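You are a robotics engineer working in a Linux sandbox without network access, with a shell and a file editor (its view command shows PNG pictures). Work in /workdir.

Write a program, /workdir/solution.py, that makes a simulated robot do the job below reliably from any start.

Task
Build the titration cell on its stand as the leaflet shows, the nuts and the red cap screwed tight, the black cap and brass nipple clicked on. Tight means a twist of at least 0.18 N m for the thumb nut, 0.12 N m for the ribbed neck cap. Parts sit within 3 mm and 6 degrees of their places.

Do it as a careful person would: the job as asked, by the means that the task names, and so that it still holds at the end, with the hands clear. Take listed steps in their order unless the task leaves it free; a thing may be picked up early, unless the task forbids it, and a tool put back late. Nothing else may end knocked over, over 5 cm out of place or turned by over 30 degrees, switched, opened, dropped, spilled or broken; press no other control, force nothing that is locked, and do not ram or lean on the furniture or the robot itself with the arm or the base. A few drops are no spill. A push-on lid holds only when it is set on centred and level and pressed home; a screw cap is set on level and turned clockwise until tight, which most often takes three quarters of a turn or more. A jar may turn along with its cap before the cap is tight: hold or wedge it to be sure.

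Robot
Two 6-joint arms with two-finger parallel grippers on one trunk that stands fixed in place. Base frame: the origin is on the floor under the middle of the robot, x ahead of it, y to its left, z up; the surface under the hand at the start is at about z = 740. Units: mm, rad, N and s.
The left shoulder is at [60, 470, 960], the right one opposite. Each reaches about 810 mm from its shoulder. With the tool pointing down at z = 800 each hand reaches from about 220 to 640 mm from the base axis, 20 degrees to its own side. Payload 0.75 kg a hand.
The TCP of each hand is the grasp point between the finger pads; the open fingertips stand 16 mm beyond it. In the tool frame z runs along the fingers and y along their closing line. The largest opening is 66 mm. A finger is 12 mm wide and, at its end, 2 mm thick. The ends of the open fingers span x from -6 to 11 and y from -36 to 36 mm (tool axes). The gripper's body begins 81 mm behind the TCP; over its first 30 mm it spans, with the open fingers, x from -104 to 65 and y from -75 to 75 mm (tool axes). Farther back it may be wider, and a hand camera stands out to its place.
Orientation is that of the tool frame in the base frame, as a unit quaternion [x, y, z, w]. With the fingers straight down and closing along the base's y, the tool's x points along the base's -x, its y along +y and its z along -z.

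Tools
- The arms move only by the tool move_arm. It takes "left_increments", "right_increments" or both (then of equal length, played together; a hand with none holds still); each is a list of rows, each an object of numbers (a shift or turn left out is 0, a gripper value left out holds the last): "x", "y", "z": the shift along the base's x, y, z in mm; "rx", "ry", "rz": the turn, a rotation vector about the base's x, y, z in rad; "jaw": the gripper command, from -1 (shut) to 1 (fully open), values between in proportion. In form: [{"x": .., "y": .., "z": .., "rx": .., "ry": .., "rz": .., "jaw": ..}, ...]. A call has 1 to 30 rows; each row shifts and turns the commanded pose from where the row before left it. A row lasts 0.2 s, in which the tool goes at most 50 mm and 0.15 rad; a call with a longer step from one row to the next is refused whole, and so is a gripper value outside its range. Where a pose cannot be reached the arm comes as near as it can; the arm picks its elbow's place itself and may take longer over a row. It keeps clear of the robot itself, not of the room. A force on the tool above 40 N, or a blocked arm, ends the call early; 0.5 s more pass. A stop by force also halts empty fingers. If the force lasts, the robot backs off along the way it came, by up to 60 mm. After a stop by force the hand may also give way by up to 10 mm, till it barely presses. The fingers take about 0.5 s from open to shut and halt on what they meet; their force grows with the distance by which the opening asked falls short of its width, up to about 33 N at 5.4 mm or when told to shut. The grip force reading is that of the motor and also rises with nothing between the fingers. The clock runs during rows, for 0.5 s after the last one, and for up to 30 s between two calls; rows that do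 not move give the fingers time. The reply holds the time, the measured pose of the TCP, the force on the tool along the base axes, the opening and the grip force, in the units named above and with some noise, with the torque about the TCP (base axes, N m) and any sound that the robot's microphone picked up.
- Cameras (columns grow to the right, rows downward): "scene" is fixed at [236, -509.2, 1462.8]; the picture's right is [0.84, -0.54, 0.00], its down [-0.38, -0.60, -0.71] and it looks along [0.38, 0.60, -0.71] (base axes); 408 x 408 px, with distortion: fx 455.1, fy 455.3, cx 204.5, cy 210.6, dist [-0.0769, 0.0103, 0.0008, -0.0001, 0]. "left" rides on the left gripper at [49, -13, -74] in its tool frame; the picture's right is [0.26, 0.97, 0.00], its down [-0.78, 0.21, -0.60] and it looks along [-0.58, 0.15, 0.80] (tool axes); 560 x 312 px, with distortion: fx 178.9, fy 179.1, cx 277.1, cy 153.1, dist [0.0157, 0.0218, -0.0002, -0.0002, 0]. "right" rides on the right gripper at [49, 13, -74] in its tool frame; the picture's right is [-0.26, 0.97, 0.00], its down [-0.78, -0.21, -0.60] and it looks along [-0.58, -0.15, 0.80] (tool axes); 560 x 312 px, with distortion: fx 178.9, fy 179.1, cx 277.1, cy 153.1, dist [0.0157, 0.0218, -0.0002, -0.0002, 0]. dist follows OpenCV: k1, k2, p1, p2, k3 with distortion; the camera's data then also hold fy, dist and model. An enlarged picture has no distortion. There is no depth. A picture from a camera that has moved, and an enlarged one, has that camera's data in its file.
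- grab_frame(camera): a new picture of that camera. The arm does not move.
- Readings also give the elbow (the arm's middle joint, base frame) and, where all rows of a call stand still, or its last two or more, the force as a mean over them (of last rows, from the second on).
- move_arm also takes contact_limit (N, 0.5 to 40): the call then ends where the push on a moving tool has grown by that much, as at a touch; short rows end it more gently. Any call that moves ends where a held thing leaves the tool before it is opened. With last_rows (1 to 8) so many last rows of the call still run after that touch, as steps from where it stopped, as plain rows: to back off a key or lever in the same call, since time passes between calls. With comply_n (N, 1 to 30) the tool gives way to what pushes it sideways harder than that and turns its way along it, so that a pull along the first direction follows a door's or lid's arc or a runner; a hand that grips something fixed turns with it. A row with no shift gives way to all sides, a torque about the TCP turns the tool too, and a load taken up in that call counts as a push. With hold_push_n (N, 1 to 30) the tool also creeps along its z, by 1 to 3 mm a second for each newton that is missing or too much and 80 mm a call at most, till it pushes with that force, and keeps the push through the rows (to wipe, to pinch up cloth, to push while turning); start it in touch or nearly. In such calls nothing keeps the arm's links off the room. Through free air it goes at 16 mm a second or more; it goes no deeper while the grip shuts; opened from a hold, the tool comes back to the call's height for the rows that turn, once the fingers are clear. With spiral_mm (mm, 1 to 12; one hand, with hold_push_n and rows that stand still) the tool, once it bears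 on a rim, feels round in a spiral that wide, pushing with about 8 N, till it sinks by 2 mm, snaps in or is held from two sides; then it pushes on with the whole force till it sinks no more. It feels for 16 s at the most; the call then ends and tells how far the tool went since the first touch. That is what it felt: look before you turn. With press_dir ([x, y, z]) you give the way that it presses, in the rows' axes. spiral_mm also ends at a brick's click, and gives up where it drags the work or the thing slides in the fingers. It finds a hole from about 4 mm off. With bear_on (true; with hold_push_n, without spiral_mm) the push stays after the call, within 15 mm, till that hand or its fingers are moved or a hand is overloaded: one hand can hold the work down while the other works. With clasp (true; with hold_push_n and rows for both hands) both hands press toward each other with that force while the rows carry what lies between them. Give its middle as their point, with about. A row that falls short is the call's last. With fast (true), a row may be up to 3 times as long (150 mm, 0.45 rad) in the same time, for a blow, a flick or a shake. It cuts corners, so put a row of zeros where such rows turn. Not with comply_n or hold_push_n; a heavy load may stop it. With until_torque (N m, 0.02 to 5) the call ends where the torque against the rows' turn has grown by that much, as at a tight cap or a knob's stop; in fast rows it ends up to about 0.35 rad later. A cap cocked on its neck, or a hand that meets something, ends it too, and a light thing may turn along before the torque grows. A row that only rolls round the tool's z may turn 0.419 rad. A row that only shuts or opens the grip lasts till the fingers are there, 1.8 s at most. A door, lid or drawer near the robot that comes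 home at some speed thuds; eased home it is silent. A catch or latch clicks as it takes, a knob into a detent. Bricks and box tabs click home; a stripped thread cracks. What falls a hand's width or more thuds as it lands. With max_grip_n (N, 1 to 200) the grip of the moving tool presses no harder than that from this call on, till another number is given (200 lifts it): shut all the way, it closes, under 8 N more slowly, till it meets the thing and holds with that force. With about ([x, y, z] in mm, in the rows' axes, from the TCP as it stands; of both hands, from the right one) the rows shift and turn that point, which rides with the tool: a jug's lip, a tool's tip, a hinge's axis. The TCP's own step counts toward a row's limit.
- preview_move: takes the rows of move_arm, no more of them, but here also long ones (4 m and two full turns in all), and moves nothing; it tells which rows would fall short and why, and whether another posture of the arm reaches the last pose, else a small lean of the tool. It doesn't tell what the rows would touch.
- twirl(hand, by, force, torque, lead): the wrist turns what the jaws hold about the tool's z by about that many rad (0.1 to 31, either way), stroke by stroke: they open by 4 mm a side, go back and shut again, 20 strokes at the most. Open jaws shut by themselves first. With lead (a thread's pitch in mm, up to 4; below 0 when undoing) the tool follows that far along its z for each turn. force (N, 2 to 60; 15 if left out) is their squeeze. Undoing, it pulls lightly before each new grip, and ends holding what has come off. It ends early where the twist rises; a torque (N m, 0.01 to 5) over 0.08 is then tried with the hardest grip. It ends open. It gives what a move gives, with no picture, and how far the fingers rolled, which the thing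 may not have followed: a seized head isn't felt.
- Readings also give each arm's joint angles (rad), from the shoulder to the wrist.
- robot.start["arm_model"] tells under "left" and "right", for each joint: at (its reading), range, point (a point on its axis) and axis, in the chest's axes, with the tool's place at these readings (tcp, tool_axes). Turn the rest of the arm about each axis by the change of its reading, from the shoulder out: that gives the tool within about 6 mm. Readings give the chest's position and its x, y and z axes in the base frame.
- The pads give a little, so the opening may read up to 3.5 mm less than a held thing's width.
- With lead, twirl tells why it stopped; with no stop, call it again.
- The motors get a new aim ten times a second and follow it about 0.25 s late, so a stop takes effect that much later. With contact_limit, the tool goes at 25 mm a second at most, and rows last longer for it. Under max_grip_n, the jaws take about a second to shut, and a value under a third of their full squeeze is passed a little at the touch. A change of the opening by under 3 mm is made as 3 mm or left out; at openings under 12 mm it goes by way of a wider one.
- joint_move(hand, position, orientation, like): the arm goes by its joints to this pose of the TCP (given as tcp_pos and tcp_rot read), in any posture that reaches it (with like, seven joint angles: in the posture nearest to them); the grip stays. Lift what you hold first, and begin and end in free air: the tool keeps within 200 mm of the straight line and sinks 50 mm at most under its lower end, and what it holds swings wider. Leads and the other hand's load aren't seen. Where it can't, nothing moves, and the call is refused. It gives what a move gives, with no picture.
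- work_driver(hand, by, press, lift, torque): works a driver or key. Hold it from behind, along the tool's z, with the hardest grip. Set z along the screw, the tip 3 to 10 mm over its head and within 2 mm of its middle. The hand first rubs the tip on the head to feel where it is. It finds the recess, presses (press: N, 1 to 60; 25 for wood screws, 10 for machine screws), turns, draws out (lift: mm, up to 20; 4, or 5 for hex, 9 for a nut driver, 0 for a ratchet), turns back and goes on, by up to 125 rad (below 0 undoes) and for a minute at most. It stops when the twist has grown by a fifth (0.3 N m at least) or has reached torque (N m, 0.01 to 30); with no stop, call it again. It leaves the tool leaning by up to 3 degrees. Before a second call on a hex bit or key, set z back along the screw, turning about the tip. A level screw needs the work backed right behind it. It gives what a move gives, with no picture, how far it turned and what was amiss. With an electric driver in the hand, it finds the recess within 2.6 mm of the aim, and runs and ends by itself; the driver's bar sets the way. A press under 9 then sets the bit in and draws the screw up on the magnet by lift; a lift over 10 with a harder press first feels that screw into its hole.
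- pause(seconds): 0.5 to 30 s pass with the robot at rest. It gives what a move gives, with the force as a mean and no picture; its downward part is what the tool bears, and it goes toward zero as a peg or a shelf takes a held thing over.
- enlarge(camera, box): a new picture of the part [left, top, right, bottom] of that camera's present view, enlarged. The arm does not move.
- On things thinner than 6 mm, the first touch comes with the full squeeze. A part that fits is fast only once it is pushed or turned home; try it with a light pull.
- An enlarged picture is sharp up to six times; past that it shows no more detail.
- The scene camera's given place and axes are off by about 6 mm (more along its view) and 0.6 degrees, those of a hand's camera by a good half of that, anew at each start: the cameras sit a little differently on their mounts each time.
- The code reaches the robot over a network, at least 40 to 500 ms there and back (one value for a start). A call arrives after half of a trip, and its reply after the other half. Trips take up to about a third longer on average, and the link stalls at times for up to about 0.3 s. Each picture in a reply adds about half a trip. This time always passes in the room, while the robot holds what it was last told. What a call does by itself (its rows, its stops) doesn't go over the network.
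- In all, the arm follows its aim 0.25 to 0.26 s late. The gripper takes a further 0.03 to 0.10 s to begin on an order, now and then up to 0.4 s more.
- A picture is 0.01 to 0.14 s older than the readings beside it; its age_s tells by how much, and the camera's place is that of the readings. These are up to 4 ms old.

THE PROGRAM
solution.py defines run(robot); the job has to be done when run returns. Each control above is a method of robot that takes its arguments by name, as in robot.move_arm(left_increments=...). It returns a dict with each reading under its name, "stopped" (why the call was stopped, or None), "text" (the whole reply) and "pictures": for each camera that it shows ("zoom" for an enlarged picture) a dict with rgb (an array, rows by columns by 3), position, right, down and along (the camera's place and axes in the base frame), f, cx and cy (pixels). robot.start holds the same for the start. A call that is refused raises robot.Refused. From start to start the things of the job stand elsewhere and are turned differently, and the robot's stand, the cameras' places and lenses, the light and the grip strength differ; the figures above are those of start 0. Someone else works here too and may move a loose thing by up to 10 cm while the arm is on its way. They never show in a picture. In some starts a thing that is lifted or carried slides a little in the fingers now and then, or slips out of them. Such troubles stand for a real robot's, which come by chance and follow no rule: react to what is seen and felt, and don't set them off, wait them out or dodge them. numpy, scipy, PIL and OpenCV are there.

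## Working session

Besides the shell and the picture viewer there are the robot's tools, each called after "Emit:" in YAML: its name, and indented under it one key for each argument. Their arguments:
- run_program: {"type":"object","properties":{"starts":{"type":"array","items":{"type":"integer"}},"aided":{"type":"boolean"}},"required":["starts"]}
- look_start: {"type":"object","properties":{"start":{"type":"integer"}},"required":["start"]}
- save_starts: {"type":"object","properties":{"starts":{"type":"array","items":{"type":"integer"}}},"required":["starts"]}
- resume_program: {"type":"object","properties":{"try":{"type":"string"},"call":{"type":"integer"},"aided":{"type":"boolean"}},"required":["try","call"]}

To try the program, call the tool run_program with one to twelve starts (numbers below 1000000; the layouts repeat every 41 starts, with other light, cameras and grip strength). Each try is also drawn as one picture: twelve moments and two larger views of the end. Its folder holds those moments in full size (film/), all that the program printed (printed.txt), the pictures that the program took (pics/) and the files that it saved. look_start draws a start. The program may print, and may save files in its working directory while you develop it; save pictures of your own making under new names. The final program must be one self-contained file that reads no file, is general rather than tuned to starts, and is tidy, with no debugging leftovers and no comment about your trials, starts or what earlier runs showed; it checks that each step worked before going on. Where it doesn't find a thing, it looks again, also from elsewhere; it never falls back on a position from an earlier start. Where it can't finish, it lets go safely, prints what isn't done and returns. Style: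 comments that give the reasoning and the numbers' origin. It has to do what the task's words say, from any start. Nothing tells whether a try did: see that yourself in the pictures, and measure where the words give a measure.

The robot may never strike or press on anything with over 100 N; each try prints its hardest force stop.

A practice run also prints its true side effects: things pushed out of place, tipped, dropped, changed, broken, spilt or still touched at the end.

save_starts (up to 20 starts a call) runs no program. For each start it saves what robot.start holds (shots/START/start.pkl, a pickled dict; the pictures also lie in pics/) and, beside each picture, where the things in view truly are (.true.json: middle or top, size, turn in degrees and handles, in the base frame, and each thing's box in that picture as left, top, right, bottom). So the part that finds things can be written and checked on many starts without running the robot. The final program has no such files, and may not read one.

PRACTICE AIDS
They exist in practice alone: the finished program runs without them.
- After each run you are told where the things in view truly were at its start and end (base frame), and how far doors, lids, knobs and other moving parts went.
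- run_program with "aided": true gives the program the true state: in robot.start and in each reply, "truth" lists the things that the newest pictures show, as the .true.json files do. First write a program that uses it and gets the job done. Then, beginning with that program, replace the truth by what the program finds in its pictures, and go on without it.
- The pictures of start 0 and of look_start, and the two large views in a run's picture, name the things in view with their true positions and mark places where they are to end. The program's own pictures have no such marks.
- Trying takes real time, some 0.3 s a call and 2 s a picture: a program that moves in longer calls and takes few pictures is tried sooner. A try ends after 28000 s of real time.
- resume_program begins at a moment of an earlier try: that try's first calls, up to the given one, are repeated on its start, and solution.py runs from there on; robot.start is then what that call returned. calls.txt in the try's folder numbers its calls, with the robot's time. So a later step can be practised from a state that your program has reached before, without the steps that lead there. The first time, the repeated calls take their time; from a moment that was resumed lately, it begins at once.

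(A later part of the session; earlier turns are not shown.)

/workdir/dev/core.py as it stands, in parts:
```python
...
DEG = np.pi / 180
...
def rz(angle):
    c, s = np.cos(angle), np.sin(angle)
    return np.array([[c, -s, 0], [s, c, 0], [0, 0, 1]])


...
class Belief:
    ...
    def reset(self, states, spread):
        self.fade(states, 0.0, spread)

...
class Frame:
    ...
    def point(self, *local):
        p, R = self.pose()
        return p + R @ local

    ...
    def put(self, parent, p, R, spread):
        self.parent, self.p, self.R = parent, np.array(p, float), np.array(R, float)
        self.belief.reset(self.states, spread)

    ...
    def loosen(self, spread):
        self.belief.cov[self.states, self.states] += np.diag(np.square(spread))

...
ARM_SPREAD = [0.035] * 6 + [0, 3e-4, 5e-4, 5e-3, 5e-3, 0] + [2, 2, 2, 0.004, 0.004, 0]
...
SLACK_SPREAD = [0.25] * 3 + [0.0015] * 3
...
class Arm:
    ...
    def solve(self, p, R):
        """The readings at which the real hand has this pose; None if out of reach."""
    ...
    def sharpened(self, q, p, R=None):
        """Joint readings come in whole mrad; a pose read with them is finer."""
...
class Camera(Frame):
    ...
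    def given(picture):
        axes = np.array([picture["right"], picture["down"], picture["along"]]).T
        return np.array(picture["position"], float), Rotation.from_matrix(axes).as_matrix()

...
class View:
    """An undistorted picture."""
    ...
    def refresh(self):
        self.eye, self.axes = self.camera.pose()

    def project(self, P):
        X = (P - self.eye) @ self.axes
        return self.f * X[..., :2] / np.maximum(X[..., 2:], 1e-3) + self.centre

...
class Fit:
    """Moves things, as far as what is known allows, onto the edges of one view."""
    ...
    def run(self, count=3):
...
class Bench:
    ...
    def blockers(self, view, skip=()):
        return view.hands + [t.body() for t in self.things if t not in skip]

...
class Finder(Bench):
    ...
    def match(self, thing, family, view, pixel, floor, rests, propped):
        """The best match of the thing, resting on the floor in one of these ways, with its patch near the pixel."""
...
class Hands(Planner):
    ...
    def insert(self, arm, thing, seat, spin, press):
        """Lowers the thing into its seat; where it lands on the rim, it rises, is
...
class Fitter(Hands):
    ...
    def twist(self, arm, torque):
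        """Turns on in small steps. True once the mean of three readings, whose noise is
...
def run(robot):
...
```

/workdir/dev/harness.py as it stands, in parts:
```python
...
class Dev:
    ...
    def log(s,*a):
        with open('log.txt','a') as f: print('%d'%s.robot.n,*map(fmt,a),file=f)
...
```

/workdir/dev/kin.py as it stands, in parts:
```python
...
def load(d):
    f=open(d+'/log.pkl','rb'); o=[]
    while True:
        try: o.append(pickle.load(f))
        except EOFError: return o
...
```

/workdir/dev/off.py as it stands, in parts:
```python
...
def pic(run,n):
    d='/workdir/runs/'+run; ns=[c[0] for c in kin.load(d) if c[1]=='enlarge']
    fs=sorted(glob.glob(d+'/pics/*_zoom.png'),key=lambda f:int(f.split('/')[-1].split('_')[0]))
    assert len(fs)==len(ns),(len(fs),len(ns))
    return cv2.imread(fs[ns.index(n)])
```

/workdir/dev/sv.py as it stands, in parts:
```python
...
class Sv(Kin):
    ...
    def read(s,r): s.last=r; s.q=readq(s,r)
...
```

```bash
cd /workdir; sed -n '1,75p' runs/079_start213/log.txt | cut -c1-150; cat src/50_vision.py
```

```text
2 find stand 0.00 None
5.1 left stand 0.53 [508] d [-1.9 -1.8  2.1] [ 2.4 -3.2  3.4] 0.27s
5    settle stand 0.52 0.00 [513.  106.1 742.2]
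5.2 left stand 0.53 [508] d [-1.9 -1.8  2.2] [ 2.4 -3.1  3.2] 0.14s
5    settle stand 0.52 0.00 [512.8 106.  742.4]
5.3 left stand 0.55 [508] d [-4.2 -1.2  1.3] [ 3.6 -3.7 -5.1] 0.33s
5    settle stand 0.54 0.00 [513.9 106.9 741.6]
5.4 left stand 0.72 [510] d [-5.6 -5.7  3.1] [ 6.  -3.6  1.5] 0.35s
5    settle stand 0.71 0.00 [512.8 109.  743.7]
5   blob stand 0.14 0 False 0.71 [512.8 109.  740. ] 0.00
5 find stand 0.71 [512.8 109.  740. ]
7.5 left stand 0.44 [520] d [-9.6  0.8  1. ] [ 2.1 -2.4 -1.6] 0.52s
9.6 left stand 0.44 [426] d [-18.6  -8.7  -9.8] [ 0.5  1.8 -2.3] 0.23s
12.7 left stand 0.37 [481] d [-4.  -9.4  2.7] [-0.9 -0.  -0.7] 0.16s
14.8 left stand 0.45 [480] d [ 6.4 -2.2  6.2] [ 0.1 -0.9 -0.1] 0.12s
16.9 left stand 0.44 [520] d [-1.3 -3.2  0.3] [-0.4  0.4 -0.3] 0.37s
18.10 left stand 0.44 [490] d [-0.6  1.2 -2.2] [0.4 0.2 0.1] 0.28s
20.11 left stand 0.47 [525] d [ 0.6 -0.5 -0.1] [-0.1 -0.1  0.1] 0.27s
23.12 right stand 0.56 [476] d [ 8.6 22.6 -1.1] [ 0.4 -1.7  6.7] 0.68s
25.13 right stand 0.58 [443] d [ 8.7 -8.6 -1.2] [ 0.1  1.3 -0. ] 0.34s
28.14 right stand 0.43 [420] d [6.3 0.4 2.6] [ 0.3 -0.3 -0.3] 0.50s
30.15 right stand 0.53 [523] d [-1.9  0.  -0.6] [-0.2  0.2  0.2] 0.26s
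32.16 right stand 0.52 [406] d [0.8 0.1 0. ] [-0.1 -0.  -0. ] 0.14s
34.17 right stand 0.49 [462] d [ 0.1  0.3 -0.4] [0.1 0.1 0. ] 0.23s
36.18 right stand 0.55 [491] d [-0.2 -0.3 -0.3] [-0.   0.   0.1] 0.11s
39.19 left leaflet 0.55 [107] d [-20.9 -38.1   0.2] [ 0.1 -0.2 -2.3] 0.08s
39.20 left leaflet 0.51 [123] d [-15.9   7.5  -2.8] [ 0.2  0.1 -0.9] 0.06s
39.21 left leaflet 0.55 [122] d [-14.3 -29.2  -3. ] [ 0.3  0.2 -2. ] 0.08s
39.22 left leaflet 0.51 [132] d [-12.8 -16.5  -3.1] [-0.1  0.4 -1.6] 0.07s
39.23 left leaflet 0.48 [104] d [ -7.4 -11.8  -2. ] [ 0.   0.2 -0.7] 0.03s
39.24 left leaflet 0.52 [107] d [ -9.9 -18.8  -2.8] [ 0.1  0.4 -2.2] 0.03s
39.25 left leaflet 0.52 [110] d [ -8.9 -13.7  -2.4] [ 0.1  0.1 -2.2] 0.05s
39.26 left leaflet 0.48 [117] d [ -6.8 -13.3  -3. ] [ 0.1  0.2 -2.2] 0.05s
39.27 left leaflet 0.47 [116] d [-4.9 -8.6 -3. ] [ 0.1  0.4 -2.3] 0.08s
39.28 left leaflet 0.55 [122] d [-17.3 -29.1  -0.3] [-0.1  0.  -2.6] 0.14s
39 leaflet [703.1   5.9 742.7]
70.29 right tray 0.77 0.73 0.74 0.00 [102  52  52   0] d [ 1.7 -6.6  0.3] [ 0.4  0.4 -0.4] 0.24s
70    settle tray 0.51 0.00 [ 459.7 -188.7  740.3]
70.30 right tray 0.72 0.00 0.10 0.21 [114   0   1  51] d [ 1.5 -6.6 -0. ] [ 0.1  0.1 -0.5] 0.15s
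70    settle tray 0.33 0.00 [ 456.2 -192.1  740. ]
70.31 right tray 0.23 0.00 0.07 0.73 [96  0 28 52] d [ -9.8 -10.7   0.9] [0.  0.2 3.4] 0.16s
70.32 right tray 0.73 0.00 0.16 0.20 [114   0   1  51] d [-3.4 -3.5  0. ] [ 0.1  0.1 -0.2] 0.14s
70    settle tray 0.33 0.00 [ 456.2 -192.2  740. ]
70   blob tray 0.40 11 False 0.51 [ 459.7 -188.7  740. ] 0.00
70.33 right tray 0.39 0.38 0.31 0.26 [81 51 52 52] d [-2.4  6.1 -1.1] [-0.3  0.4  1.5] 0.91s
70.34 right tray 0.77 0.77 0.75 0.72 [68 14 29 43] d [-5.4 -0.8  4. ] [0.5 0.9 1.9] 0.47s
70    settle tray 0.52 0.00 [ 464.9 -181.4  744. ]
70.35 right tray 0.22 0.00 0.06 0.36 [97  0 53 52] d [  1.3 -15.4   0.6] [ 0.2 -0.4 -0.7] 0.48s
70.36 right tray 0.39 0.37 0.32 0.26 [81 52 52 52] d [ 1.7  0.3 -1.2] [-0.2  0.5 -0.2] 0.20s
70   blob tray 0.40 13 False 0.52 [ 464.9 -181.4  740. ] 0.00
70.37 right tray 0.72 0.57 0.00 0.48 [123   6   0   4] d [-2.1 -0.5  1.2] [-0.1 -0.1 -1. ] 0.48s
70    settle tray 0.33 0.00 [ 464.8 -190.1  741.2]
70.38 right tray 0.79 0.70 0.69 0.72 [129  47  51  51] d [-5.6 -5.1  5.2] [ 0.5  0.7 -0.6] 0.52s
70    settle tray 0.53 0.00 [ 466.2 -187.6  745.2]
70.39 right tray 0.78 0.70 0.67 0.71 [129  47  51  51] d [ 2.6 -0.4  5. ] [0.4 0.7 8.5] 0.43s
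70    settle tray 0.53 0.00 [ 466.3 -187.6  745. ]
70.40 right tray 0.71 0.56 0.00 0.47 [123   6   0   4] d [-1.3 -2.3  0.9] [-0.  -0.2 -0.4] 0.50s
70    settle tray 0.33 0.00 [ 464.9 -190.   740.9]
70   blob tray 0.27 12 False 0.53 [ 466.2 -187.6  740. ] 0.00
70.41 right tray 0.18 0.07 0.00 0.53 [92 51 52 53] d [ 5.  10.2  1.4] [-0.  -0.4  0.3] 0.70s
70.42 right tray 0.12 0.00 0.00 0.06 [87  0  0 53] d [-1.3 -0.7  0.8] [ 0.4 -0.   3.3] 0.55s
70.43 right tray 0.25 0.20 0.09 0.01 [83 53 53  8] d [2.9 0.5 0.3] [ 0.2  0.2 -0.4] 0.58s
70   blob tray 0.14 10 False 0.53 [ 466.2 -187.6  740. ] 0.00
70.44 left tray 0.14 0.31 0.18 0.13 [33 38 52 52] d [-0.7  3.9 -0.3] [-0.  -0.1 -0.5] 0.76s
70.45 left tray 0.16 0.00 0.10 0.39 [39  0 48 51] d [-4.4  8.2 -0.9] [-0.  -0.1 -1.5] 0.74s
70.46 left tray 0.13 0.09 0.42 0.00 [41 52 51  0] d [ 9.3  6.8 -0.4] [ 0.  -0.  -3.3] 0.52s
70   blob tray 0.11 7 False 0.53 [ 466.2 -187.6  740. ] 0.00
70.47 left tray 0.15 0.00 0.25 0.28 [89  0  1 23] d [-7.1  7.1 -0.3] [-0.1 -0.   1.8] 0.70s
70.48 left tray 0.17 0.11 0.26 0.00 [72 51 47  0] d [ 4.1 -4.5  0.4] [ 0.   0.  -2.2] 0.61s
70.49 left tray 0.17 0.10 0.08 0.40 [147  51  45  29] d [ 8.6 -4.2  0.3] [ 0.3  0.3 -0.2] 0.87s
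70   blob tray 0.03 6 False 0.53 [ 466.2 -187.6  740. ] 0.00
72.50 right tray 0.79 0.66 0.66 0.63 [134  44  44  44] d [-2.5  3.2  3.9] [0.7 1.  0.2] 0.77s
72    settle tray 0.65 0.00 [ 463.6 -184.4  743.9]
72.51 right tray 0.79 0.66 0.66 0.63 [134  44  44  44] d [-2.4 -3.   4. ] [0.8 1.  1.7] 0.65s
72    settle tray 0.66 0.00 [ 463.6 -184.3  744. ]


# ----------------------------------------------------------------------------
# Seeing: the outlines of known solids are laid on the edges of a picture.
# ----------------------------------------------------------------------------

# An edge counts by half where the colour changes by this much to a pixel,
# which is about three times the cameras' grain after smoothing.
EDGE = 4.0
# A hand's camera aims along this line above its picture's middle, clear of the fingers.
SIGHT = unit([0, -0.45, 1])
# The corners of the part of the bench that the hands can work on.
BENCH = (230, -330), (790, 560)


class Camera(Frame):
    def __init__(self, robot, belief, name, arms, arm=None):
        picture = robot.start["pictures"][name]
        p, R = self.given(picture)
        # The spreads are the task's figures for how the mounts differ.
        spread = [6, 6, 8, 0.01, 0.01, 0.01]
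        if arm:
            p0, R0, _, _ = arm.chain(arm.q)
            p, R, spread = (p - p0) @ R0, R0.T @ R, [3, 3, 3, 0.006, 0.006, 0.006]
        super().__init__(belief, arm, p, R, spread)
        self.robot, self.name, self.arms, self.mount = robot, name, arms, (p, R)
        self.lens = picture["f"], np.array([picture["cx"], picture["cy"]]), picture["dist"][:2]
        self.size = np.array(picture["rgb"].shape[1::-1])

    @staticmethod
    def given(picture):
        axes = np.array([picture["right"], picture["down"], picture["along"]]).T
        return np.array(picture["position"], float), Rotation.from_matrix(axes).as_matrix()

    def pixels(self, P, pose=None):
        """Where points lie in the whole, distorted picture."""
        (p, R), (f, centre, (k1, k2)) = pose or self.pose(), self.lens
        X = (P - p) @ R
        x = np.clip(X[..., :2] / np.maximum(X[..., 2:], 1), -3, 3)
        rr = np.minimum((x * x).sum(-1, keepdims=True), 3)
        return f * x * (1 + k1 * rr + k2 * rr * rr) + centre

    def shoot(self, P=None, margin=0.0):
        """A view enlarged round the points and a margin (mm), or else the whole."""
        low, high = np.zeros(2), self.size.astype(float)
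        if P is not None:
            u = np.clip(self.pixels(P), 0, self.size)
            extra = margin * self.lens[0] / norm(P.mean(0) - self.pose()[0])
            # Beyond six times a picture shows no more.
            half = self.size * np.clip(((np.ptp(u, axis=0) + 2 * extra) / self.size).max(), 1 / 6, 1) / 2
            middle = np.clip((u.min(0) + u.max(0)) / 2, half, self.size - half)
            low, high = np.maximum(middle - half, 0), np.minimum(middle + half, self.size)
        picture = self.robot.enlarge(camera=self.name, box=[*low.tolist(), *high.tolist()])["pictures"]["zoom"]
        if self.parent:
            # The arm may have crept since it was read; the picture tells by how much.
            p, R = self.given(picture)
            R = R @ self.mount[1].T
            self.parent.q = self.parent.sharpened(self.parent.q, p - R @ self.mount[0], R)
        return View(self, picture)


class View:
    """An undistorted picture."""

    def __init__(self, camera, picture):
        self.camera, self.f = camera, picture["f"]
        self.centre = np.array([picture["cx"], picture["cy"]])
        self.image = cv2.GaussianBlur(picture["rgb"].astype(np.float32), (0, 0), 0.8)
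        self.size = np.array(self.image.shape[1::-1])
        self.hands = [body for arm in camera.arms for body in arm.bodies()[:2 if arm is camera.parent else None]]
        self.maps = None
        self.refresh()

    def refresh(self):
        self.eye, self.axes = self.camera.pose()

    def project(self, P):
        X = (P - self.eye) @ self.axes
        return self.f * X[..., :2] / np.maximum(X[..., 2:], 1e-3) + self.centre

    def hit(self, u, z):
        """Where the sight lines through pixels come down to the height z."""
        rays = (u - self.centre) / self.f @ self.axes.T[:2] + self.axes[:, 2]
        return self.eye + rays * ((z - self.eye[2]) / np.minimum(rays[..., 2], -0.1))[..., None]

    def scale(self):
        """Pixels to a mm on the bench."""
        return self.f / norm(self.hit(self.size / 2, TABLE) - self.eye)

    def inside(self, u, margin=3):
        return ((u > margin) & (u < self.size - 1 - margin)).all(-1)

    def across(self, P, T):
        """The direction, in the picture, across edges with these tangents."""
        return unit(self.project(P + 0.05 * T) - self.project(P))[..., ::-1] * [1, -1]

    def rates(self, P, n, about):
        """How a shift, and a turn round `about`, move the points along n (px)."""
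        X = (P - self.eye) @ self.axes
        g = (np.c_[n, -(n * X[:, :2]).sum(1) / X[:, 2]] * self.f / X[:, 2:]) @ self.axes.T
        return np.c_[g, np.cross(P - about, g)]

    def outline(self, body, blockers, margin=3):
        """Those edge points of a body that the camera can see, 6 px apart."""
        P, T, N = body.edges(self.eye, max(6 * norm(body.middle - self.eye) / self.f, 0.8))
        seen = np.flatnonzero(self.inside(self.project(P), margin))
        # Tested a hair off the surface, and toward the eye where one solid meets another.
        test = P + 0.05 * N + 0.8 * unit(self.eye - P)
        for blocker in [body] + blockers:
            seen = seen[~blocker.hides(self.eye, test[seen])]
        return P[seen], T[seen]

    def peaks(self, u, n, reach):
        """Offsets and strengths (0 to 1) of the edges crossed by short lines along n."""
        s = np.arange(-reach - 2, reach + 3, dtype=np.float32)
        profile = 0
        for k in (-2.5, 0, 2.5):
            at = ((u + k * n[:, ::-1] * [1, -1])[:, None] + s[:, None] * n[:, None]).astype(np.float32)
            profile = profile + cv2.remap(self.image, at[..., 0], at[..., 1], cv2.INTER_LINEAR,
                                          borderMode=cv2.BORDER_REPLICATE)
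        slope = norm(profile[:, 2:] - profile[:, :-2]) / 6
        a, b, c = slope[:, :-2], slope[:, 1:-1], slope[:, 2:]
        top = (b >= a) & (b > c) & (b > 0.3 * EDGE)
        offsets = s[2:-2] + np.where(top, 0.5 * (a - c) / np.minimum(a - 2 * b + c, -1e-6), 0)
        return offsets, np.where(top, b * b / (b * b + EDGE ** 2), 0)

    def edge_maps(self):
        """At half size, for each of 12 directions: how much an edge stands out there."""
        if self.maps is None:
            small = cv2.resize(self.image, None, fx=0.5, fy=0.5, interpolation=cv2.INTER_AREA)
            gx, gy = (cv2.Sobel(small, cv2.CV_32F, *d) / 16 for d in ((1, 0), (0, 1)))
            xx, xy, yy = (gx * gx).sum(2), (gx * gy).sum(2), (gy * gy).sum(2)
            total, maps = xx + yy + 1e-6, []
            for angle in np.arange(12) * np.pi / 6:
                along = np.clip(((xx - yy) * np.cos(angle) + 2 * xy * np.sin(angle)) / total, 0, 1)
                m = (along ** 3 * total / (total + EDGE ** 2)).astype(np.float32)
                m = cv2.GaussianBlur(cv2.dilate(m, np.ones((2, 2))), (0, 0), 1.0)
                maps.append(m - 0.7 * cv2.blur(m, (15, 15)))
            self.maps = np.array(maps)
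        return self.maps

    def tints(self):
        """Red and blue against green, and brightness (of less weight: it goes with
        the light), as logarithms of their ratios to the bench top. That takes out
        the camera's cast; the top is the pale thing that fills most of a view."""
        ratios = np.log((self.image + 10) / (np.percentile(self.image, 70, (0, 1)) + 10))
        return ratios @ np.array([[1, -1, 0], [0, -1, 1], [0.133, 0.133, 0.133]], np.float32).T

    def blobs(self, colour, radius, blockers, shelves):
        """Patches about so wide that have this colour or, with no colour given, any edges:
        their strength, their pixel and the height of the top that they lie on. That is the
        bench's or a shelf's (a body and a block of it); other blockers are left out."""
        if colour is None:
            mask = self.edge_maps().max(0).clip(0)
        else:
            mask = (norm(self.tints()[::2, ::2] - colour) < 0.45 * norm(colour)).astype(np.float32)
        v, u = 2 * np.mgrid[0:mask.shape[0]:2, 0:mask.shape[1]:2]
        pixels, floor = np.c_[u.ravel(), v.ravel()], np.full(u.size, TABLE)
        for body, block in shelves:
            top = body.p[2] + block.middle[2] + block.half[2]
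            floor[(block.distance(body.local(self.hit(pixels, top))) < 1) & (floor < top)] = top
        P = self.hit(pixels, floor + 1.5)
        taken = ((P[:, :2] < BENCH[0]) | (P[:, :2] > BENCH[1])).any(1)
        for blocker in blockers:
            taken |= blocker.hides(self.eye, P)
        floor, square = floor.reshape(u.shape), np.ones((3, 3))
        taken = cv2.dilate(taken.reshape(u.shape).astype(np.uint8), square) | (
            cv2.morphologyEx(floor, cv2.MORPH_GRADIENT, square) > 1)
        mask = mask * (1 - cv2.resize(taken, mask.shape[::-1]))
        size = radius * self.scale() / 2
        inner, outer = (cv2.GaussianBlur(mask, (0, 0), k * size, borderType=cv2.BORDER_CONSTANT) for k in (0.7, 1.6))
        strength = inner - outer
        tops = np.argwhere((strength == cv2.dilate(strength, np.ones((7, 7)))) & (strength > 0.015))
        return [(strength[y, x], 2.0 * np.array([x, y]), floor[y // 2, x // 2]) for y, x in tops]

    def shifts(self, P, T, reach, count):
        """The best few shifts (px) of an outline, each with its score."""
        maps, half, skip = self.edge_maps(), int(reach / 2) + 1, max(1, len(P) // 250)
        P, T = P[::skip], T[::skip]
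        directions = np.round(bearing(self.across(P, T).T) / np.pi * 12).astype(int) % 12
        score = np.zeros((2 * half + 1, 2 * half + 1), np.float32)
        for (x, y), d in zip(np.round((self.project(P) - 0.5) / 2).astype(int) - half, directions):
            x0, y0 = max(x, 0), max(y, 0)
            part = maps[d, y0:max(y + 2 * half + 1, 0), x0:max(x + 2 * half + 1, 0)]
            score[y0 - y:y0 - y + part.shape[0], x0 - x:x0 - x + part.shape[1]] += part
        best = []
        for _ in range(count):
            y, x = np.unravel_index(score.argmax(), score.shape)
            best.append((score[y, x] / len(P), 2.0 * np.array([x - half, y - half])))
            score[max(y - 3, 0):y + 4, max(x - 3, 0):x + 4] = -np.inf
        return best


class Fit:
    """Moves things, as far as what is known allows, onto the edges of one view."""

    def __init__(self, view, things, blockers):
        self.view, self.things, self.blockers = view, things, blockers
        self.bodies = [thing.body() for thing in things]
        self.A = np.vstack([thing.jacobian(body.middle) - view.camera.jacobian(body.middle)
                            for thing, body in zip(things, self.bodies)])
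        # The models are a little off too: by 0.06 mm, and 0.2 % in size, hence in depth.
        self.prior = self.A @ things[0].belief.cov @ self.A.T
        for i, body in enumerate(self.bodies):
            ray = 0.002 * (body.middle - view.eye)
            self.prior[6 * i:6 * i + 6, 6 * i:6 * i + 6] += (
                np.diag([0.06] * 3 + [0.1 / body.size] * 3) ** 2 + np.pad(np.outer(ray, ray), (0, 3)))
        self.twist, self.information, self.support, self.count = None, None, None, None

    def outlines(self, twist, margin=3):
        bodies = [b.moved(x, b.middle) for b, x in zip(self.bodies, twist.reshape(-1, 6))]
        return [self.view.outline(b, [o for o in bodies if o is not b] + self.blockers, margin)
                for b in bodies]

    def starts(self, count):
        """First guesses: where a search finds the first thing and those that go with it."""
        view, middle, size = self.view, self.bodies[0].middle, len(self.prior)
        together = [i for i, thing in enumerate(self.things) if thing.rides_on(self.things[0])]
        outlines = self.outlines(np.zeros(size), -100)
        P, T = (np.vstack(a) for a in zip(*[outlines[i] for i in together]))
        if len(P) < 8:
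            return [np.zeros(size)]
        # What is uncertain splits into shifts of the outline, which are searched
        # all at once, and changes of its shape, which are tried one by one.
        G = np.pad(view.rates(np.array([P.mean(0)] * 2), np.eye(2), middle), ((0, 0), (0, size - 6)))
        spread = G @ self.prior @ G.T
        gain = np.linalg.solve(spread, G @ self.prior).T
        reach = 3 * np.sqrt(np.linalg.eigvalsh(spread)[1])
        values, vectors = np.linalg.eigh(self.prior - gain @ G @ self.prior)
        root = vectors * np.sqrt(np.maximum(values, 0))
        _, change, modes = np.linalg.svd(view.rates(P, view.across(P, T), middle) @ root[:6] / len(P) ** 0.5, False)
        levels = [np.linspace(-1, 1, 2 * n + 1) * 2.4 * n / (n + 0.5) for n in np.minimum(
            (change[:3] / 2.2).astype(int), (5, 2, 1))]
        found = []
        for level in itertools.product(*levels):
            twist = root @ modes[:3].T @ level
            if norm(level) < 2.7:
                outlines = self.outlines(twist, -reach / 2)
                P, T = (np.vstack(a) for a in zip(*[outlines[i] for i in together]))
                for score, shift in view.shifts(P, T, reach + 2, count) if len(P) > 7 else ():
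                    found.append((score, twist + gain @ shift))
        found.sort(key=lambda f: -f[0])
        return [twist for _, twist in found[:count]] or [np.zeros(size)]

    def refine(self, twist, blurs):
        """Each point is drawn to the edges near it, `near` shrinking from round to round."""
        view, stiffness, size = self.view, np.linalg.inv(self.prior), len(self.prior)
        for blur in blurs:
            outlines = self.outlines(twist)
            owner = np.concatenate([np.full(len(P), i) for i, (P, _) in enumerate(outlines)])
            count = np.bincount(owner, minlength=len(outlines))
            if len(owner) < 8:
                return twist, np.zeros((size, size)), 0.0 * count, count
            P, T = (np.vstack(a) for a in zip(*outlines))
            n, J, step = view.across(P, T), np.zeros((len(P), size)), np.zeros(size)
            offsets, strengths = view.peaks(view.project(P), n, int(3 * blur) + 2)
            for i, body in enumerate(self.bodies):
                mine = owner == i
                J[mine, 6 * i:6 * i + 6] = view.rates(P[mine], n[mine], body.middle + twist[6 * i:6 * i + 3])
            for _ in range(6):
                pull = strengths * np.exp(-0.5 * ((offsets - (J @ step)[:, None]) / blur) ** 2)
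                total = pull.sum(1)
                weight = total / (total + 0.25)
                # Neighbouring points err together, so each counts for a quarter.
                weighted = J.T * weight / (4 * blur ** 2)
                information = weighted @ J
                step = np.linalg.solve(information + stiffness,
                                       weighted @ ((pull * offsets).sum(1) / (total + 1e-9)) - stiffness @ twist)
            twist = twist + step
        support = np.bincount(owner, weight, len(count)) / np.maximum(count, 1)
        return twist, information, support / [thing.kind.bold for thing in self.things], count

    def run(self, count=3):
        def merit(result):
            twist, _, support, points = result
            return support @ points / (points.sum() + 10) - 0.002 * twist @ np.linalg.solve(self.prior, twist)

        self.twist, self.information, self.support, self.count = max(
            (self.refine(twist, (5, 2.5, 1.4, 0.9)) for twist in self.starts(count)), key=merit)
        return self

    def accept(self):
        self.things[0].belief.update(self.A, self.prior, self.twist, self.information)
```

```bash
cd /workdir; cat > /tmp/a.py <<'E'
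import glob,re,numpy as np
rows=[]
for d in sorted(glob.glob('/workdir/runs/0[5-7]*_start*')):
    try: T=open(d+'/log.txt').read()
    except: continue
    if 'find stand' not in T or 'leaflet' not in T: continue
    L=T.split('\n'); i=max(k for k,l in enumerate(L[:200]) if 'find stand' in l and k<[j for j,x in enumerate(L) if 'leaflet' in x][0])
    f=float(L[i].split()[3])
    s={'left':[],'right':[]}
    for l in L[i+1:]:
        m=re.match(r'\S+ (left|right) stand (\S+)',l)
        if not m: break
        s[m[1]].append(float(m[2]))
    rows.append((min(np.mean(s['left']),np.mean(s['right'])),d.split('/')[-1],f,s))
rows.sort(key=lambda r:r[0])
print(len(rows))
for r in rows[:25]+rows[len(rows)//2:len(rows)//2+3]+rows[-2:]: print('%.2f'%r[0],r[1],r[2],r[3]['left'],r[3]['right'])
E
python3 - < /tmp/a.py; cat dev/off.py; cat dev/harness.py | head -90
```

```text
107
0.44 079_start213 0.71 [0.44, 0.44, 0.37, 0.45, 0.44, 0.44, 0.47] [0.56, 0.58, 0.43, 0.53, 0.52, 0.49, 0.55]
0.67 063_start90 0.67 [0.57, 0.67, 0.69, 0.71, 0.67, 0.71, 0.66] [0.69, 0.69, 0.67, 0.67, 0.68, 0.7, 0.7]
0.68 079_start212 0.73 [0.73, 0.74, 0.72, 0.73, 0.73, 0.7, 0.73] [0.66, 0.68, 0.69, 0.68, 0.68, 0.69, 0.66]
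0.68 072_start176 0.65 [0.74, 0.71, 0.73, 0.73, 0.73, 0.74, 0.74] [0.67, 0.72, 0.68, 0.67, 0.67, 0.68, 0.67]
0.68 069_start131 0.69 [0.62, 0.69, 0.69, 0.68, 0.68, 0.72, 0.7] [0.69, 0.71, 0.72, 0.7, 0.7, 0.71, 0.7]
0.68 069_start136 0.7 [0.75, 0.74, 0.71, 0.73, 0.72, 0.73, 0.74] [0.66, 0.71, 0.69, 0.68, 0.69, 0.69, 0.66]
0.68 076_start28 0.71 [0.74, 0.73, 0.71, 0.72, 0.72, 0.73, 0.73] [0.69, 0.7, 0.7, 0.66, 0.68, 0.69, 0.66]
0.69 079_start215 0.62 [0.72, 0.72, 0.71, 0.72, 0.72, 0.72, 0.72] [0.68, 0.69, 0.69, 0.66, 0.69, 0.69, 0.7]
0.69 052_start57 0.71 [0.74, 0.73, 0.73, 0.71, 0.71, 0.74, 0.74] [0.67, 0.7, 0.7, 0.67, 0.68, 0.69, 0.69]
0.69 069_start127 0.7 [0.72, 0.74, 0.72, 0.7, 0.71, 0.7, 0.71] [0.69, 0.67, 0.7, 0.68, 0.7, 0.69, 0.68]
0.69 071_start170 0.71 [0.72, 0.73, 0.71, 0.72, 0.68, 0.71, 0.72] [0.68, 0.72, 0.7, 0.68, 0.7, 0.67, 0.67]
0.69 063_start83 0.67 [0.75, 0.75, 0.73, 0.74, 0.73, 0.74, 0.75] [0.69, 0.69, 0.7, 0.69, 0.69, 0.67, 0.69]
0.69 070_start127 0.69 [0.72, 0.73, 0.72, 0.72, 0.71, 0.7, 0.7] [0.69, 0.69, 0.69, 0.68, 0.7, 0.69, 0.68]
0.69 059_start54 0.7 [0.76, 0.73, 0.72, 0.72, 0.74, 0.74, 0.75] [0.67, 0.71, 0.7, 0.68, 0.69, 0.7, 0.68]
0.69 059_start83 0.67 [0.74, 0.75, 0.72, 0.74, 0.72, 0.74, 0.74] [0.68, 0.7, 0.7, 0.7, 0.68, 0.68, 0.69]
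0.69 069_start129 0.74 [0.76, 0.76, 0.73, 0.76, 0.76, 0.73, 0.76] [0.69, 0.7, 0.71, 0.68, 0.7, 0.69, 0.68]
0.69 070_start129 0.74 [0.76, 0.76, 0.73, 0.76, 0.75, 0.73, 0.76] [0.7, 0.7, 0.7, 0.68, 0.7, 0.69, 0.68]
0.69 052_start53 0.64 [0.71, 0.68, 0.68, 0.69, 0.68, 0.71, 0.7] [0.71, 0.74, 0.73, 0.72, 0.69, 0.69, 0.7]
0.69 059_start88 0.69 [0.7, 0.7, 0.69, 0.71, 0.66, 0.7, 0.7] [0.72, 0.72, 0.73, 0.71, 0.71, 0.7, 0.7]
0.70 063_start97 0.71 [0.74, 0.75, 0.72, 0.75, 0.73, 0.71, 0.74] [0.69, 0.71, 0.71, 0.69, 0.7, 0.69, 0.68]
0.70 064_start88 0.69 [0.7, 0.7, 0.69, 0.72, 0.67, 0.7, 0.69] [0.72, 0.73, 0.73, 0.71, 0.7, 0.7, 0.71]
0.70 075_start205 0.69 [0.72, 0.73, 0.72, 0.72, 0.68, 0.7, 0.71] [0.7, 0.69, 0.71, 0.69, 0.7, 0.69, 0.69]
0.70 052_start54 0.7 [0.76, 0.74, 0.72, 0.72, 0.73, 0.74, 0.75] [0.69, 0.71, 0.71, 0.68, 0.7, 0.7, 0.68]
0.70 074_start205 0.7 [0.71, 0.73, 0.71, 0.73, 0.68, 0.71, 0.71] [0.69, 0.68, 0.72, 0.7, 0.68, 0.7, 0.7]
0.70 064_start101 0.72 [0.74, 0.73, 0.74, 0.72, 0.72, 0.74, 0.74] [0.68, 0.72, 0.71, 0.69, 0.7, 0.69, 0.69]
0.71 079_start214 0.73 [0.77, 0.74, 0.73, 0.75, 0.75, 0.75, 0.76] [0.69, 0.74, 0.72, 0.72, 0.71, 0.69, 0.69]
0.71 059_start60 0.7 [0.74, 0.72, 0.72, 0.72, 0.71, 0.74, 0.72] [0.7, 0.72, 0.73, 0.71, 0.7, 0.69, 0.71]
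0.71 070_start133 0.64 [0.74, 0.73, 0.72, 0.74, 0.74, 0.71, 0.74] [0.69, 0.73, 0.71, 0.68, 0.71, 0.72, 0.72]
0.73 076_start22 0.72 [0.74, 0.75, 0.73, 0.76, 0.75, 0.73, 0.75] [0.71, 0.73, 0.74, 0.75, 0.72, 0.72, 0.71]
0.73 079_start210 0.73 [0.75, 0.76, 0.73, 0.76, 0.74, 0.75, 0.75] [0.72, 0.73, 0.74, 0.75, 0.72, 0.73, 0.73]
from go import *
class Null:
    start={}; Refused=OSError
def load(run,name):
    os.chdir('/tmp')
    d=glob.glob('/workdir/runs/%s'%run)[0]
    g=restore(d+'/state_%s.pkl'%name,Null())
    kinds={'stand':STAND,'tray':TRAY,'rack':RACK,'leaflet':LEAFLET,**LOOSE,**{k:v[0] for k,v in {**POCKETS,**HOLES}.items()}}
    for k,t in g.named.items(): t.kind=kinds[k]
    homes(g)
    g.log=lambda *a:print(*map(fmt,a))
    return g
import kin
def pic(run,n):
    d='/workdir/runs/'+run; ns=[c[0] for c in kin.load(d) if c[1]=='enlarge']
    fs=sorted(glob.glob(d+'/pics/*_zoom.png'),key=lambda f:int(f.split('/')[-1].split('_')[0]))
    assert len(fs)==len(ns),(len(fs),len(ns))
    return cv2.imread(fs[ns.index(n)])
import sys,pickle,os,time
sys.path.insert(0,'/workdir/dev')
import core
from core import *
from kin import Log,truth
np.set_printoptions(precision=1,suppress=True,linewidth=200)
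def fmt(a): return '%.2f'%a if isinstance(a,(float,np.floating)) else str(a)
def overlay(view,fit,label):
    sc=1.25; im=cv2.resize(view.image.clip(0,255).astype(np.uint8),None,fx=sc,fy=sc,interpolation=cv2.INTER_CUBIC)
    for (P,T),col in zip(fit.outlines(fit.twist),[(255,0,255)]+[(0,255,0)]*30):
        for u in view.project(P): cv2.circle(im,tuple(np.round(((u+.5)*sc-.5)*16).astype(int)),12,col,-1,cv2.LINE_AA,4)
    cv2.putText(im,label,(3,im.shape[0]-6),0,.5,(255,255,0),1,cv2.LINE_AA); return im
class Dev:
    nfit=0
    def log(s,*a):
        with open('log.txt','a') as f: print('%d'%s.robot.n,*map(fmt,a),file=f)
    def save(s,name):
        r=s.robot; objs=[s,s.scene,*s.arms,*[a.camera for a in s.arms]]
        for o in objs: o.robot=None
        pickle.dump(s,open('state_%s.pkl'%name,'wb'))
        for o in objs: o.robot=r
        s.log('SAVED',name,'call',r.n)
def restore(path,robot,n=0):
    s=pickle.load(open(path,'rb')); r=Log(robot); r.n=n
    for o in [s,s.scene,*s.arms,*[a.camera for a in s.arms]]: o.robot=r
    for a in s.arms:
        if a.side+'_tcp_pos' in robot.start: a.note(robot.start)
    return s
_run=Fit.run
def run(f,*a,**k):
    t=time.time(); _run(f,*a,**k); r=f.view.camera.robot; Dev.nfit+=1; os.makedirs('fits',exist_ok=True)
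    label='%d.%d %s %s %s %s'%(r.n,Dev.nfit,f.view.camera.name,f.things[0].name,' '.join('%.2f'%x for x in f.support[:4]),f.count[:4])
    cv2.imwrite('fits/%04d_%03d.jpg'%(r.n,Dev.nfit),overlay(f.view,f,label)[...,::-1])
    with open('log.txt','a') as o: print(label,'d',f.twist[:3],f.twist[3:6]/DEG,'%.2fs'%(time.time()-t),file=o)
    return f
Fit.run=run

_call=Arm.call
def call(a,name,**k):
    r=_call(a,name,**k)
    if a.aim is not None and not r['stopped']:
        with open('loads.txt','a') as f: print(a.sign,*a.aim.round(5),*a.q.round(5),*r[a.side+'_ft_force'],*r[a.side+'_torque'],file=f)
    for l in r['text'].split('\n'):
        if not l.startswith(('left_','right_','chest','time_s','left joints','right joints')):
            with open('log.txt','a') as f: print(a.robot.n,'TEXT',l,file=f)
    return r
Arm.call=call
```

```bash
cd /workdir; cat dev/kin.py; python3 - <<'E'
import sys; sys.path.insert(0,'dev')
import kin
for c in kin.load('runs/079_start213')[:10]: print(c[0],c[1],str(c[2])[:100],list(c[3].keys())[:30] if c[0] in(6,7) else '')
E
ls runs/079_start213/pics | head; cat runs/079_start213/pics/*002_zoom.json 2>/dev/null | head -30; nproc
```

```text
import numpy as np, pickle
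from scipy.spatial.transform import Rotation as Rot
def rx(a): c,s=np.cos(a),np.sin(a); return np.array([[1,0,0],[0,c,-s],[0,s,c]])
def ry(a): c,s=np.cos(a),np.sin(a); return np.array([[c,0,s],[0,1,0],[-s,0,c]])
def rz(a): c,s=np.cos(a),np.sin(a); return np.array([[c,-s,0],[s,c,0],[0,0,1]])
UP=305.85; FORE=300.0; HAND=199.8; BEND=0.19597
EZ=np.array([0,0,1.])
def wrap(a): return (a+np.pi)%(2*np.pi)-np.pi
class Kin:
    def __init__(s,side,start):
        s.side=side; s.s=1 if side=='right' else -1
        m=start['arm_model'][side]
        s.S=np.array(m['point'][1])+start['chest position']
        s.q0=np.delete(m['at'],2); s.lim=np.delete(m['range'],2,0)
    def fk(s,q,full=False):
        A=rz(s.s*q[0]); E=s.S+A@ry(q[1]+BEND)@EZ*UP
        B=A@ry(q[1]+q[2]); W=E+B@EZ*FORE
        C=B@rz(s.s*q[3]); R=C@ry(q[4])@rz(s.s*q[5]); p=W+R[:,2]*HAND
        if not full: return p,R
        ax=np.array([s.s*EZ,A[:,1],A[:,1],s.s*B[:,2],C[:,1],s.s*R[:,2]])
        pt=np.array([s.S,s.S,E,W,W,W])
        J=np.vstack([np.cross(ax,p-pt).T,ax.T])
        return p,R,J,E,W
    def ik(s,p,R,near=None):
        W=p-R[:,2]*HAND-s.S; r=np.hypot(W[0],W[1]); d=np.linalg.norm(W)
        c=(d*d-UP*UP-FORE*FORE)/(2*UP*FORE)
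        if c>0.9995: return None
        e=np.arccos(c); az=np.arctan2(W[1],W[0])
        a=np.arctan2(r,W[2])-np.arctan2(FORE*np.sin(e),UP+FORE*np.cos(e))
        M=(rz(az)@ry(a+e)).T@R
        q5=np.arccos(np.clip(M[2,2],-1,1)); q4=np.arctan2(M[1,2],M[0,2]); q6=np.arctan2(M[2,1],-M[2,0])
        q=np.array([s.s*az,a-BEND,e+BEND,s.s*q4,q5,s.s*q6])
        if abs(q[3])>np.pi/2: q[3]=wrap(q[3]+np.pi); q[4]=-q[4]; q[5]=wrap(q[5]+np.pi)
        return q
def tool(az,tilt,roll=0.):
    """fingers pointing down, swung out by tilt toward azimuth az"""
    return rz(az)@ry(np.pi-tilt)@rz(roll)
class Log:
    def __init__(s,robot):
        s.r=robot; s.start=robot.start; s.Refused=robot.Refused; s.n=0; s.f=open('log.pkl','wb'); s.note={}
        s.dump('start',{},robot.start)
    def dump(s,name,k,r):
        d={a:b for a,b in r.items() if a not in('pictures',)}
        d['pictures']={c:{a:b for a,b in p.items() if a!='rgb'} for c,p in r.get('pictures',{}).items()}
        pickle.dump((s.n,name,k,d,dict(s.note)),s.f); s.f.flush()
    def __getattr__(s,name):
        def f(**k):
            s.n+=1
            r=getattr(s.r,name)(**k); s.dump(name,k,r); return r
        return f
def load(d):
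    f=open(d+'/log.pkl','rb'); o=[]
    while True:
        try: o.append(pickle.load(f))
        except EOFError: return o
class Arm(Kin):
    def __init__(s,robot,side):
        super().__init__(side,robot.start); s.r=robot; s.qc=s.q0.copy(); s.last=robot.start
    def rows(s,qs):
        out=[]; p0,R0=s.fk(s.qc)
        for q in qs:
            p,R=s.fk(q); d=p-p0; w=Rot.from_matrix(R@R0.T).as_rotvec()
            out.append(dict(zip(('x','y','z','rx','ry','rz'),map(float,np.r_[d,w])))); p0,R0=p,R
        s.qc=np.array(qs[-1]); return out
    def play(s,qs,jaw=None,**k):
        for i in range(0,len(qs),30):
            rows=s.rows(qs[i:i+30])
            if jaw is not None: rows[0]['jaw']=jaw
            s.r.note[s.side+'_qc']=s.qc.copy()
            s.last=s.r.move_arm(**{s.side+'_increments':rows},**k)
            if s.last['stopped']: print('STOP',s.last['stopped'])
            if 'out of reach' in s.last['text']:
                print('REACH',s.r.n,[v for a,v in s.last.items() if 'reach' in a]); jm(s,*s.fk(readq(s,s.last))); break
        return s.last
    def goq(s,q,jaw=None,hold=0):
        n=1
        while True:
            qs=[s.qc+(q-s.qc)*i/n for i in range(n+1)]; P=[s.fk(a) for a in qs]
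            if all(np.linalg.norm(a[0]-b[0])<40 and Rot.from_matrix(a[1]@b[1].T).magnitude()<0.14 for a,b in zip(P,P[1:])): break
            n+=1
        return s.play(qs[1:]+[q]*hold,jaw)
    def go(s,p,R,jaw=None,hold=0):
        q=s.ik(np.array(p,float),R)
        if q is None: print('unreachable',p); return None
        return s.goq(q,jaw,hold)
def readq(k,r):
    q=np.delete(r[k.side+'_joint angles'],2).astype(float)
    p,R,J,_,_=k.fk(q,True)
    A=np.vstack([np.eye(6)/0.0004,J[:3]/0.08]); b=np.r_[np.zeros(6),(np.array(r[k.side+'_tcp_pos'])-p)/0.08]
    return q+np.linalg.lstsq(A,b,rcond=None)[0]
def jm(a,p,R):
    a.qc=a.ik(np.array(p,float),R); a.r.note[a.side+'_qc']=a.qc.copy()
    a.last=a.r.joint_move(hand=a.side,position=list(map(float,p)),orientation=Rot.from_matrix(R).as_quat().tolist(),like=np.insert(a.qc,2,0).tolist())
def campose(k,r):
    p=np.array(r[k.side+'_tcp_pos']); R=Rot.from_quat(r[k.side+'_tcp_rot']).as_matrix()
    s=k.s
    C=np.array([[-0.2567*s,0.9665,0],[-0.7752,-0.2059*s,-0.5973],[-0.5773,-0.1533*s,0.802]])
    return p+R@np.array([49,13*s,-73.7]), C@R.T
def zoom(arm,P,rad,cam=None):
    r=arm.r
    if cam=='scene':
        p=r.start['pictures']['scene']; c=p['position']; C=np.array([p['right'],p['down'],p['along']]); asp=1
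    else:
        cam=arm.side; p=r.start['pictures'][cam]; c,C=campose(arm,arm.last); asp=560/312
    v=C@(np.array(P)-c); x=v[:2]/v[2]; r2=x@x; x=x*(1+p['dist'][0]*r2+p['dist'][1]*r2*r2)
    u=p['f']*x+[p['cx'],p['cy']]; h=p['f']*rad/v[2]
    H,W=p['rgb'].shape[:2]; h=min(h,H/2); u=np.clip(u,[h*asp,h],[W-h*asp,H-h])
    try: return r.enlarge(camera=cam,box=[max(0,float(u[0]-h*asp)),max(0,float(u[1]-h)),min(W,float(u[0]+h*asp)),min(H,float(u[1]+h))])['pictures']['zoom']
    except r.Refused as e: print('refused',e)
def truth(r):
    T={}
    for t in r.start['truth']: T.setdefault(t['name'],[]).append(t)
    return T

def viewpose(arm,P,tilt,dist,daz=0.,roll=0.,off=-0.5):
    """TCP pose from which the hand camera sees P at dist, off (tan) above the picture's middle"""
    P=np.array(P,float); az=np.arctan2(*(P-arm.S)[1::-1])+daz; R=tool(az,tilt,roll); s=arm.s
    C=np.array([[-0.2567*s,0.9665,0],[-0.7752,-0.2059*s,-0.5973],[-0.5773,-0.1533*s,0.802]])
    d=C.T@np.array([0,off,1.]); d/=np.linalg.norm(d)
    return P-R@(np.array([49,13*s,-73.7])+d*dist),R
def view(arm,P,tilt,dist,rad,daz=0.,roll=0.,off=-0.5,wide=False):
    p,R=viewpose(arm,P,tilt,dist,daz,roll,off)
    if arm.go(p+[0,0,6],R,hold=2) is None: return
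    if wide: arm.r.grab_frame(camera=arm.side)
    return zoom(arm,P,rad)
0 start {} 
1 joint_move {'hand': 'left', 'position': [362.21434411499473, 205.33370207110377, 1040.269083824861], 'orientati 
2 joint_move {'hand': 'right', 'position': [323.8300413609563, -139.00971003226678, 1020.3177298093435], 'orienta 
3 move_arm {'right_increments': [{'x': 6.6, 'y': -21.8, 'z': 17.2, 'rx': 0.045553093477052, 'ry': -0.0390953752 
4 move_arm {'left_increments': [{'x': 13.4, 'y': -17.4, 'z': -0.5, 'rx': -0.02111848394913139, 'ry': -0.0310668 
5 enlarge {'camera': 'left', 'box': [165.38747048796074, 9.042175387639794, 388.4655567814784, 133.32853775117 
6 move_arm {'left_increments': [{'x': 18.7, 'y': 14.5, 'z': 5.1, 'rx': 0.012740903539558606, 'ry': 0.0179768912 ['stopped', 'text', 'time_s', 'left_tcp_pos', 'left_tcp_rot', 'left_ft_force', 'left_torque', 'left_finger_gap', 'left_grip_force', 'left_joint angles', 'left_elbow', 'right_tcp_pos', 'right_tcp_rot', 'right_ft_force', 'right_torque', 'right_finger_gap', 'right_grip_force', 'right_joint angles', 'right_elbow', "left joints allow a turn about the tool's z of", 'chest position', 'chest axes', 'pictures']
7 enlarge {'camera': 'left', 'box': [172.93879306939277, 14.751693461941088, 382.7835849194412, 131.6652203498 ['stopped', 'text', '2.69 times; it has an f, cx and cy of its own', 'pictures']
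8 move_arm {'left_increments': [{'x': -3.7, 'y': 3.1, 'z': 15.7, 'rx': -0.05445427266222309, 'ry': -0.024085543 
9 enlarge {'camera': 'left', 'box': [171.35323544866455, 14.192453420470855, 381.99931642186164, 131.552412819 
000_left.json
000_left.png
000_right.json
000_right.png
000_scene.json
000_scene.png
006_zoom.json
006_zoom.png
008_zoom.json
008_zoom.png
2
```

```bash
cd /workdir; cat > dev/calib.py <<'E'
from off import *
import core,kin,pickle,glob,re,sys
import harness
core.Fit.run=harness._run
def views(run):
    d='/workdir/runs/'+run; L=kin.load(d); T=open(d+'/log.txt').read().split('\n')
    i=max(k for k,l in enumerate(T[:200]) if 'find stand' in l and k<[j for j,x in enumerate(T) if 'leaflet' in x][0])
    out=[]
    for l in T[i+1:]:
        m=re.match(r'(\d+)\.\d+ (left|right) stand',l)
        if not m: break
        n=int(m[1]); p=dict(L[n][3]['pictures']['zoom']); p['rgb']=pic(run,n)[...,::-1]
        out.append((m[2],L[n-1][3],p))
    return out
def view(g,side,reply,picture):
    for a in g.arms: a.q=a.sharpened(np.delete(reply[a.side+'_joint angles'],2),reply[a.side+'_tcp_pos']); a.gap=66
    arm=getattr(g,side); c=arm.camera
    p,R=c.given(picture); R=R@c.mount[1].T; arm.q=arm.sharpened(arm.q,p-R@c.mount[0],R)
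    return View(c,picture)
def forget(g,arm,rng=None,scale=1):
    s=np.array(ARM_SPREAD+SLACK_SPREAD); g.belief.reset(arm.states,s); g.belief.reset(arm.camera.states,[3,3,3,.006,.006,.006])
    if rng is None: arm.errors[:]=0; arm.camera.p,arm.camera.R=arm.camera.mount
    else: arm.errors[:6]+=scale*s[:6]*rng.standard_normal(6)
E
cat > /tmp/a.py <<'E'
from calib import *
g=load('079_start213','survey'); V=views('079_start213'); st=g.named['stand']; g.things=[st]
for k in range(7):
  forget(g,g.left); st.put(None,[512.8,109,740],rz(-95*DEG+np.pi*(st.R[1,0]>0))@np.eye(3),[25,25,0.05,0,0,.06])
  v=view(g,*V[k])
  for c in (3,8,20):
    t=time.time(); f=Fit(v,[st],g.blockers(v,[st])).run(c)
    print(k,c,'%.2f'%f.support[0],f.twist[:3],f.twist[3:]/DEG,'maha %.1f'%(f.twist@np.linalg.solve(f.prior,f.twist))**.5,np.sqrt(np.diag(f.prior)[3:])/DEG,'%.1fs'%(time.time()-t))
# how large the errors come out in good runs
E=[]
for d in sorted(glob.glob('/workdir/runs/07[2-9]_*/state_stand.pkl')):
    g=load(d.split('/')[-2],'stand'); E+=[a.errors[:6]/DEG for a in g.arms]
E=np.array(E); print(len(E),E.mean(0),E.std(0),abs(E).max(0))
E
cd dev; python3 - < /tmp/a.py
```

```text
0 3 0.43 [-5.2 -1.9 -5.8] [ 4.4 -1.  -3.1] maha 2.4 [2.7 3.  4.5] 0.4s
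0 8 0.70 [-8.2 -3.2 -4.1] [ 6.1 -3.1 -2.4] maha 3.7 [2.7 3.  4.5] 0.5s
0 20 0.72 [-8.1 -3.3 -3.6] [ 6.3 -2.8 -2.5] maha 3.7 [2.7 3.  4.5] 0.7s
1 3 0.72 [-40.6 -21.8 -25.3] [ 5.4 -1.7 -6.8] maha 3.2 [2.1 3.4 4.6] 0.7s
1 8 0.72 [-40.6 -21.7 -25.3] [ 5.4 -1.7 -6.8] maha 3.2 [2.1 3.4 4.6] 0.9s
1 20 0.73 [-40.7 -21.5 -25. ] [ 5.5 -1.6 -6.7] maha 3.3 [2.1 3.4 4.6] 1.1s
2 3 0.71 [ -9.4 -27.7   8.7] [ 5.5 -3.9 -4.7] maha 3.3 [3.3 2.3 4.5] 0.2s
2 8 0.71 [ -8.9 -27.7   8.3] [ 5.4 -4.1 -5.3] maha 3.3 [3.3 2.3 4.5] 0.3s
2 20 0.71 [ -8.9 -27.7   8.3] [ 5.4 -4.1 -5.3] maha 3.3 [3.3 2.3 4.5] 0.7s
3 3 0.62 [-4.8 -8.3 -2.1] [ 3.8 -4.  -5.2] maha 3.1 [3.  2.8 4.4] 0.4s
3 8 0.69 [-5.5 -8.8 -0.6] [ 5.6 -4.2 -4.1] maha 3.7 [3.  2.8 4.4] 0.5s
3 20 0.72 [-5.9 -8.5  1.2] [ 6.2 -3.6 -3.8] maha 3.7 [3.  2.8 4.4] 0.8s
4 3 0.73 [-17.3 -10.7  -9.8] [ 6.3 -2.5 -5.1] maha 3.5 [2.7 3.1 4.4] 0.3s
4 8 0.73 [-17.3 -10.7  -9.8] [ 6.3 -2.5 -5.1] maha 3.5 [2.7 3.1 4.4] 0.4s
4 20 0.73 [-17.3 -10.7  -9.8] [ 6.3 -2.5 -5.1] maha 3.5 [2.7 3.1 4.4] 0.8s
5 3 0.74 [-22.4 -22.2  -9.2] [ 6.1 -2.9 -5.8] maha 3.3 [2.9 3.  4.4] 0.3s
5 8 0.74 [-22.4 -22.2  -9.2] [ 6.1 -2.9 -5.8] maha 3.3 [2.9 3.  4.4] 0.4s
5 20 0.74 [-22.4 -22.2  -9.2] [ 6.1 -2.9 -5.8] maha 3.3 [2.9 3.  4.4] 0.7s
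6 3 0.70 [-5.9 -4.1 -0. ] [ 6.  -3.3 -2.7] maha 3.7 [2.8 2.9 4.5] 0.3s
6 8 0.70 [-5.9 -4.1 -0. ] [ 6.  -3.3 -2.7] maha 3.7 [2.8 2.9 4.5] 0.4s
6 20 0.70 [-5.9 -4.1 -0. ] [ 6.  -3.3 -2.7] maha 3.7 [2.8 2.9 4.5] 0.6s
66 [-0.3  0.   0.   0.5  0.1  0.3] [0.8 0.2 0.3 2.4 1.2 2.1] [2.  0.6 0.8 5.  2.8 5.2]
```

```bash
cd /workdir; cat > /tmp/a.py <<'E'
from calib import *
import calib
runs=['079_start212','076_start28','072_start176','079_start215']
TRUE=np.array([1.2,.5,.6,3.2,2,3.2])*DEG
for name,spread,count in (('old',[.035]*6,3),('old20',[.035]*6,20),('new3',[.025,.02,.02,.05,.035,.05],3),('new20',[.025,.02,.02,.05,.035,.05],20)):
  rng=np.random.default_rng(1); S=[]; t=time.time()
  for run in runs:
    V=views(run)
    for trial in range(16):
        g=load(run,'survey'); st=g.named['stand']; g.things=[st]; k=(0,7,1,9)[trial%4]; arm=getattr(g,V[k][0])
        core.ARM_SPREAD[:6]=spread; calib.ARM_SPREAD=core.ARM_SPREAD
        v=view(g,*V[k]); seen=v.project(st.point(0,0,40))
        s=np.array(core.ARM_SPREAD+SLACK_SPREAD); g.belief.reset(arm.states,s); g.belief.reset(arm.camera.states,[3,3,3,.006,.006,.006])
        arm.errors[:6]+=TRUE*rng.standard_normal(6); v.refresh()
        if arm is g.left: st.p[:2]=v.hit(seen,780)[:2]; st.loosen([25,25,0,0,0,.06])
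        S.append(Fit(v,[st],g.blockers(v,[st])).run(count).support[0])
  S=np.array(S); print(name,np.histogram(S,[0,.4,.5,.55,.6,.65,1])[0],'%.1fs'%((time.time()-t)/len(S)))
E
cd dev; python3 - < /tmp/a.py
```

```text
old [ 0  1  1  0  0 62] 0.4s
old20 [ 0  0  0  0  0 64] 0.8s
new3 [ 0  0  0  0  1 63] 0.4s
new20 [ 0  0  0  0  0 64] 0.8s
```

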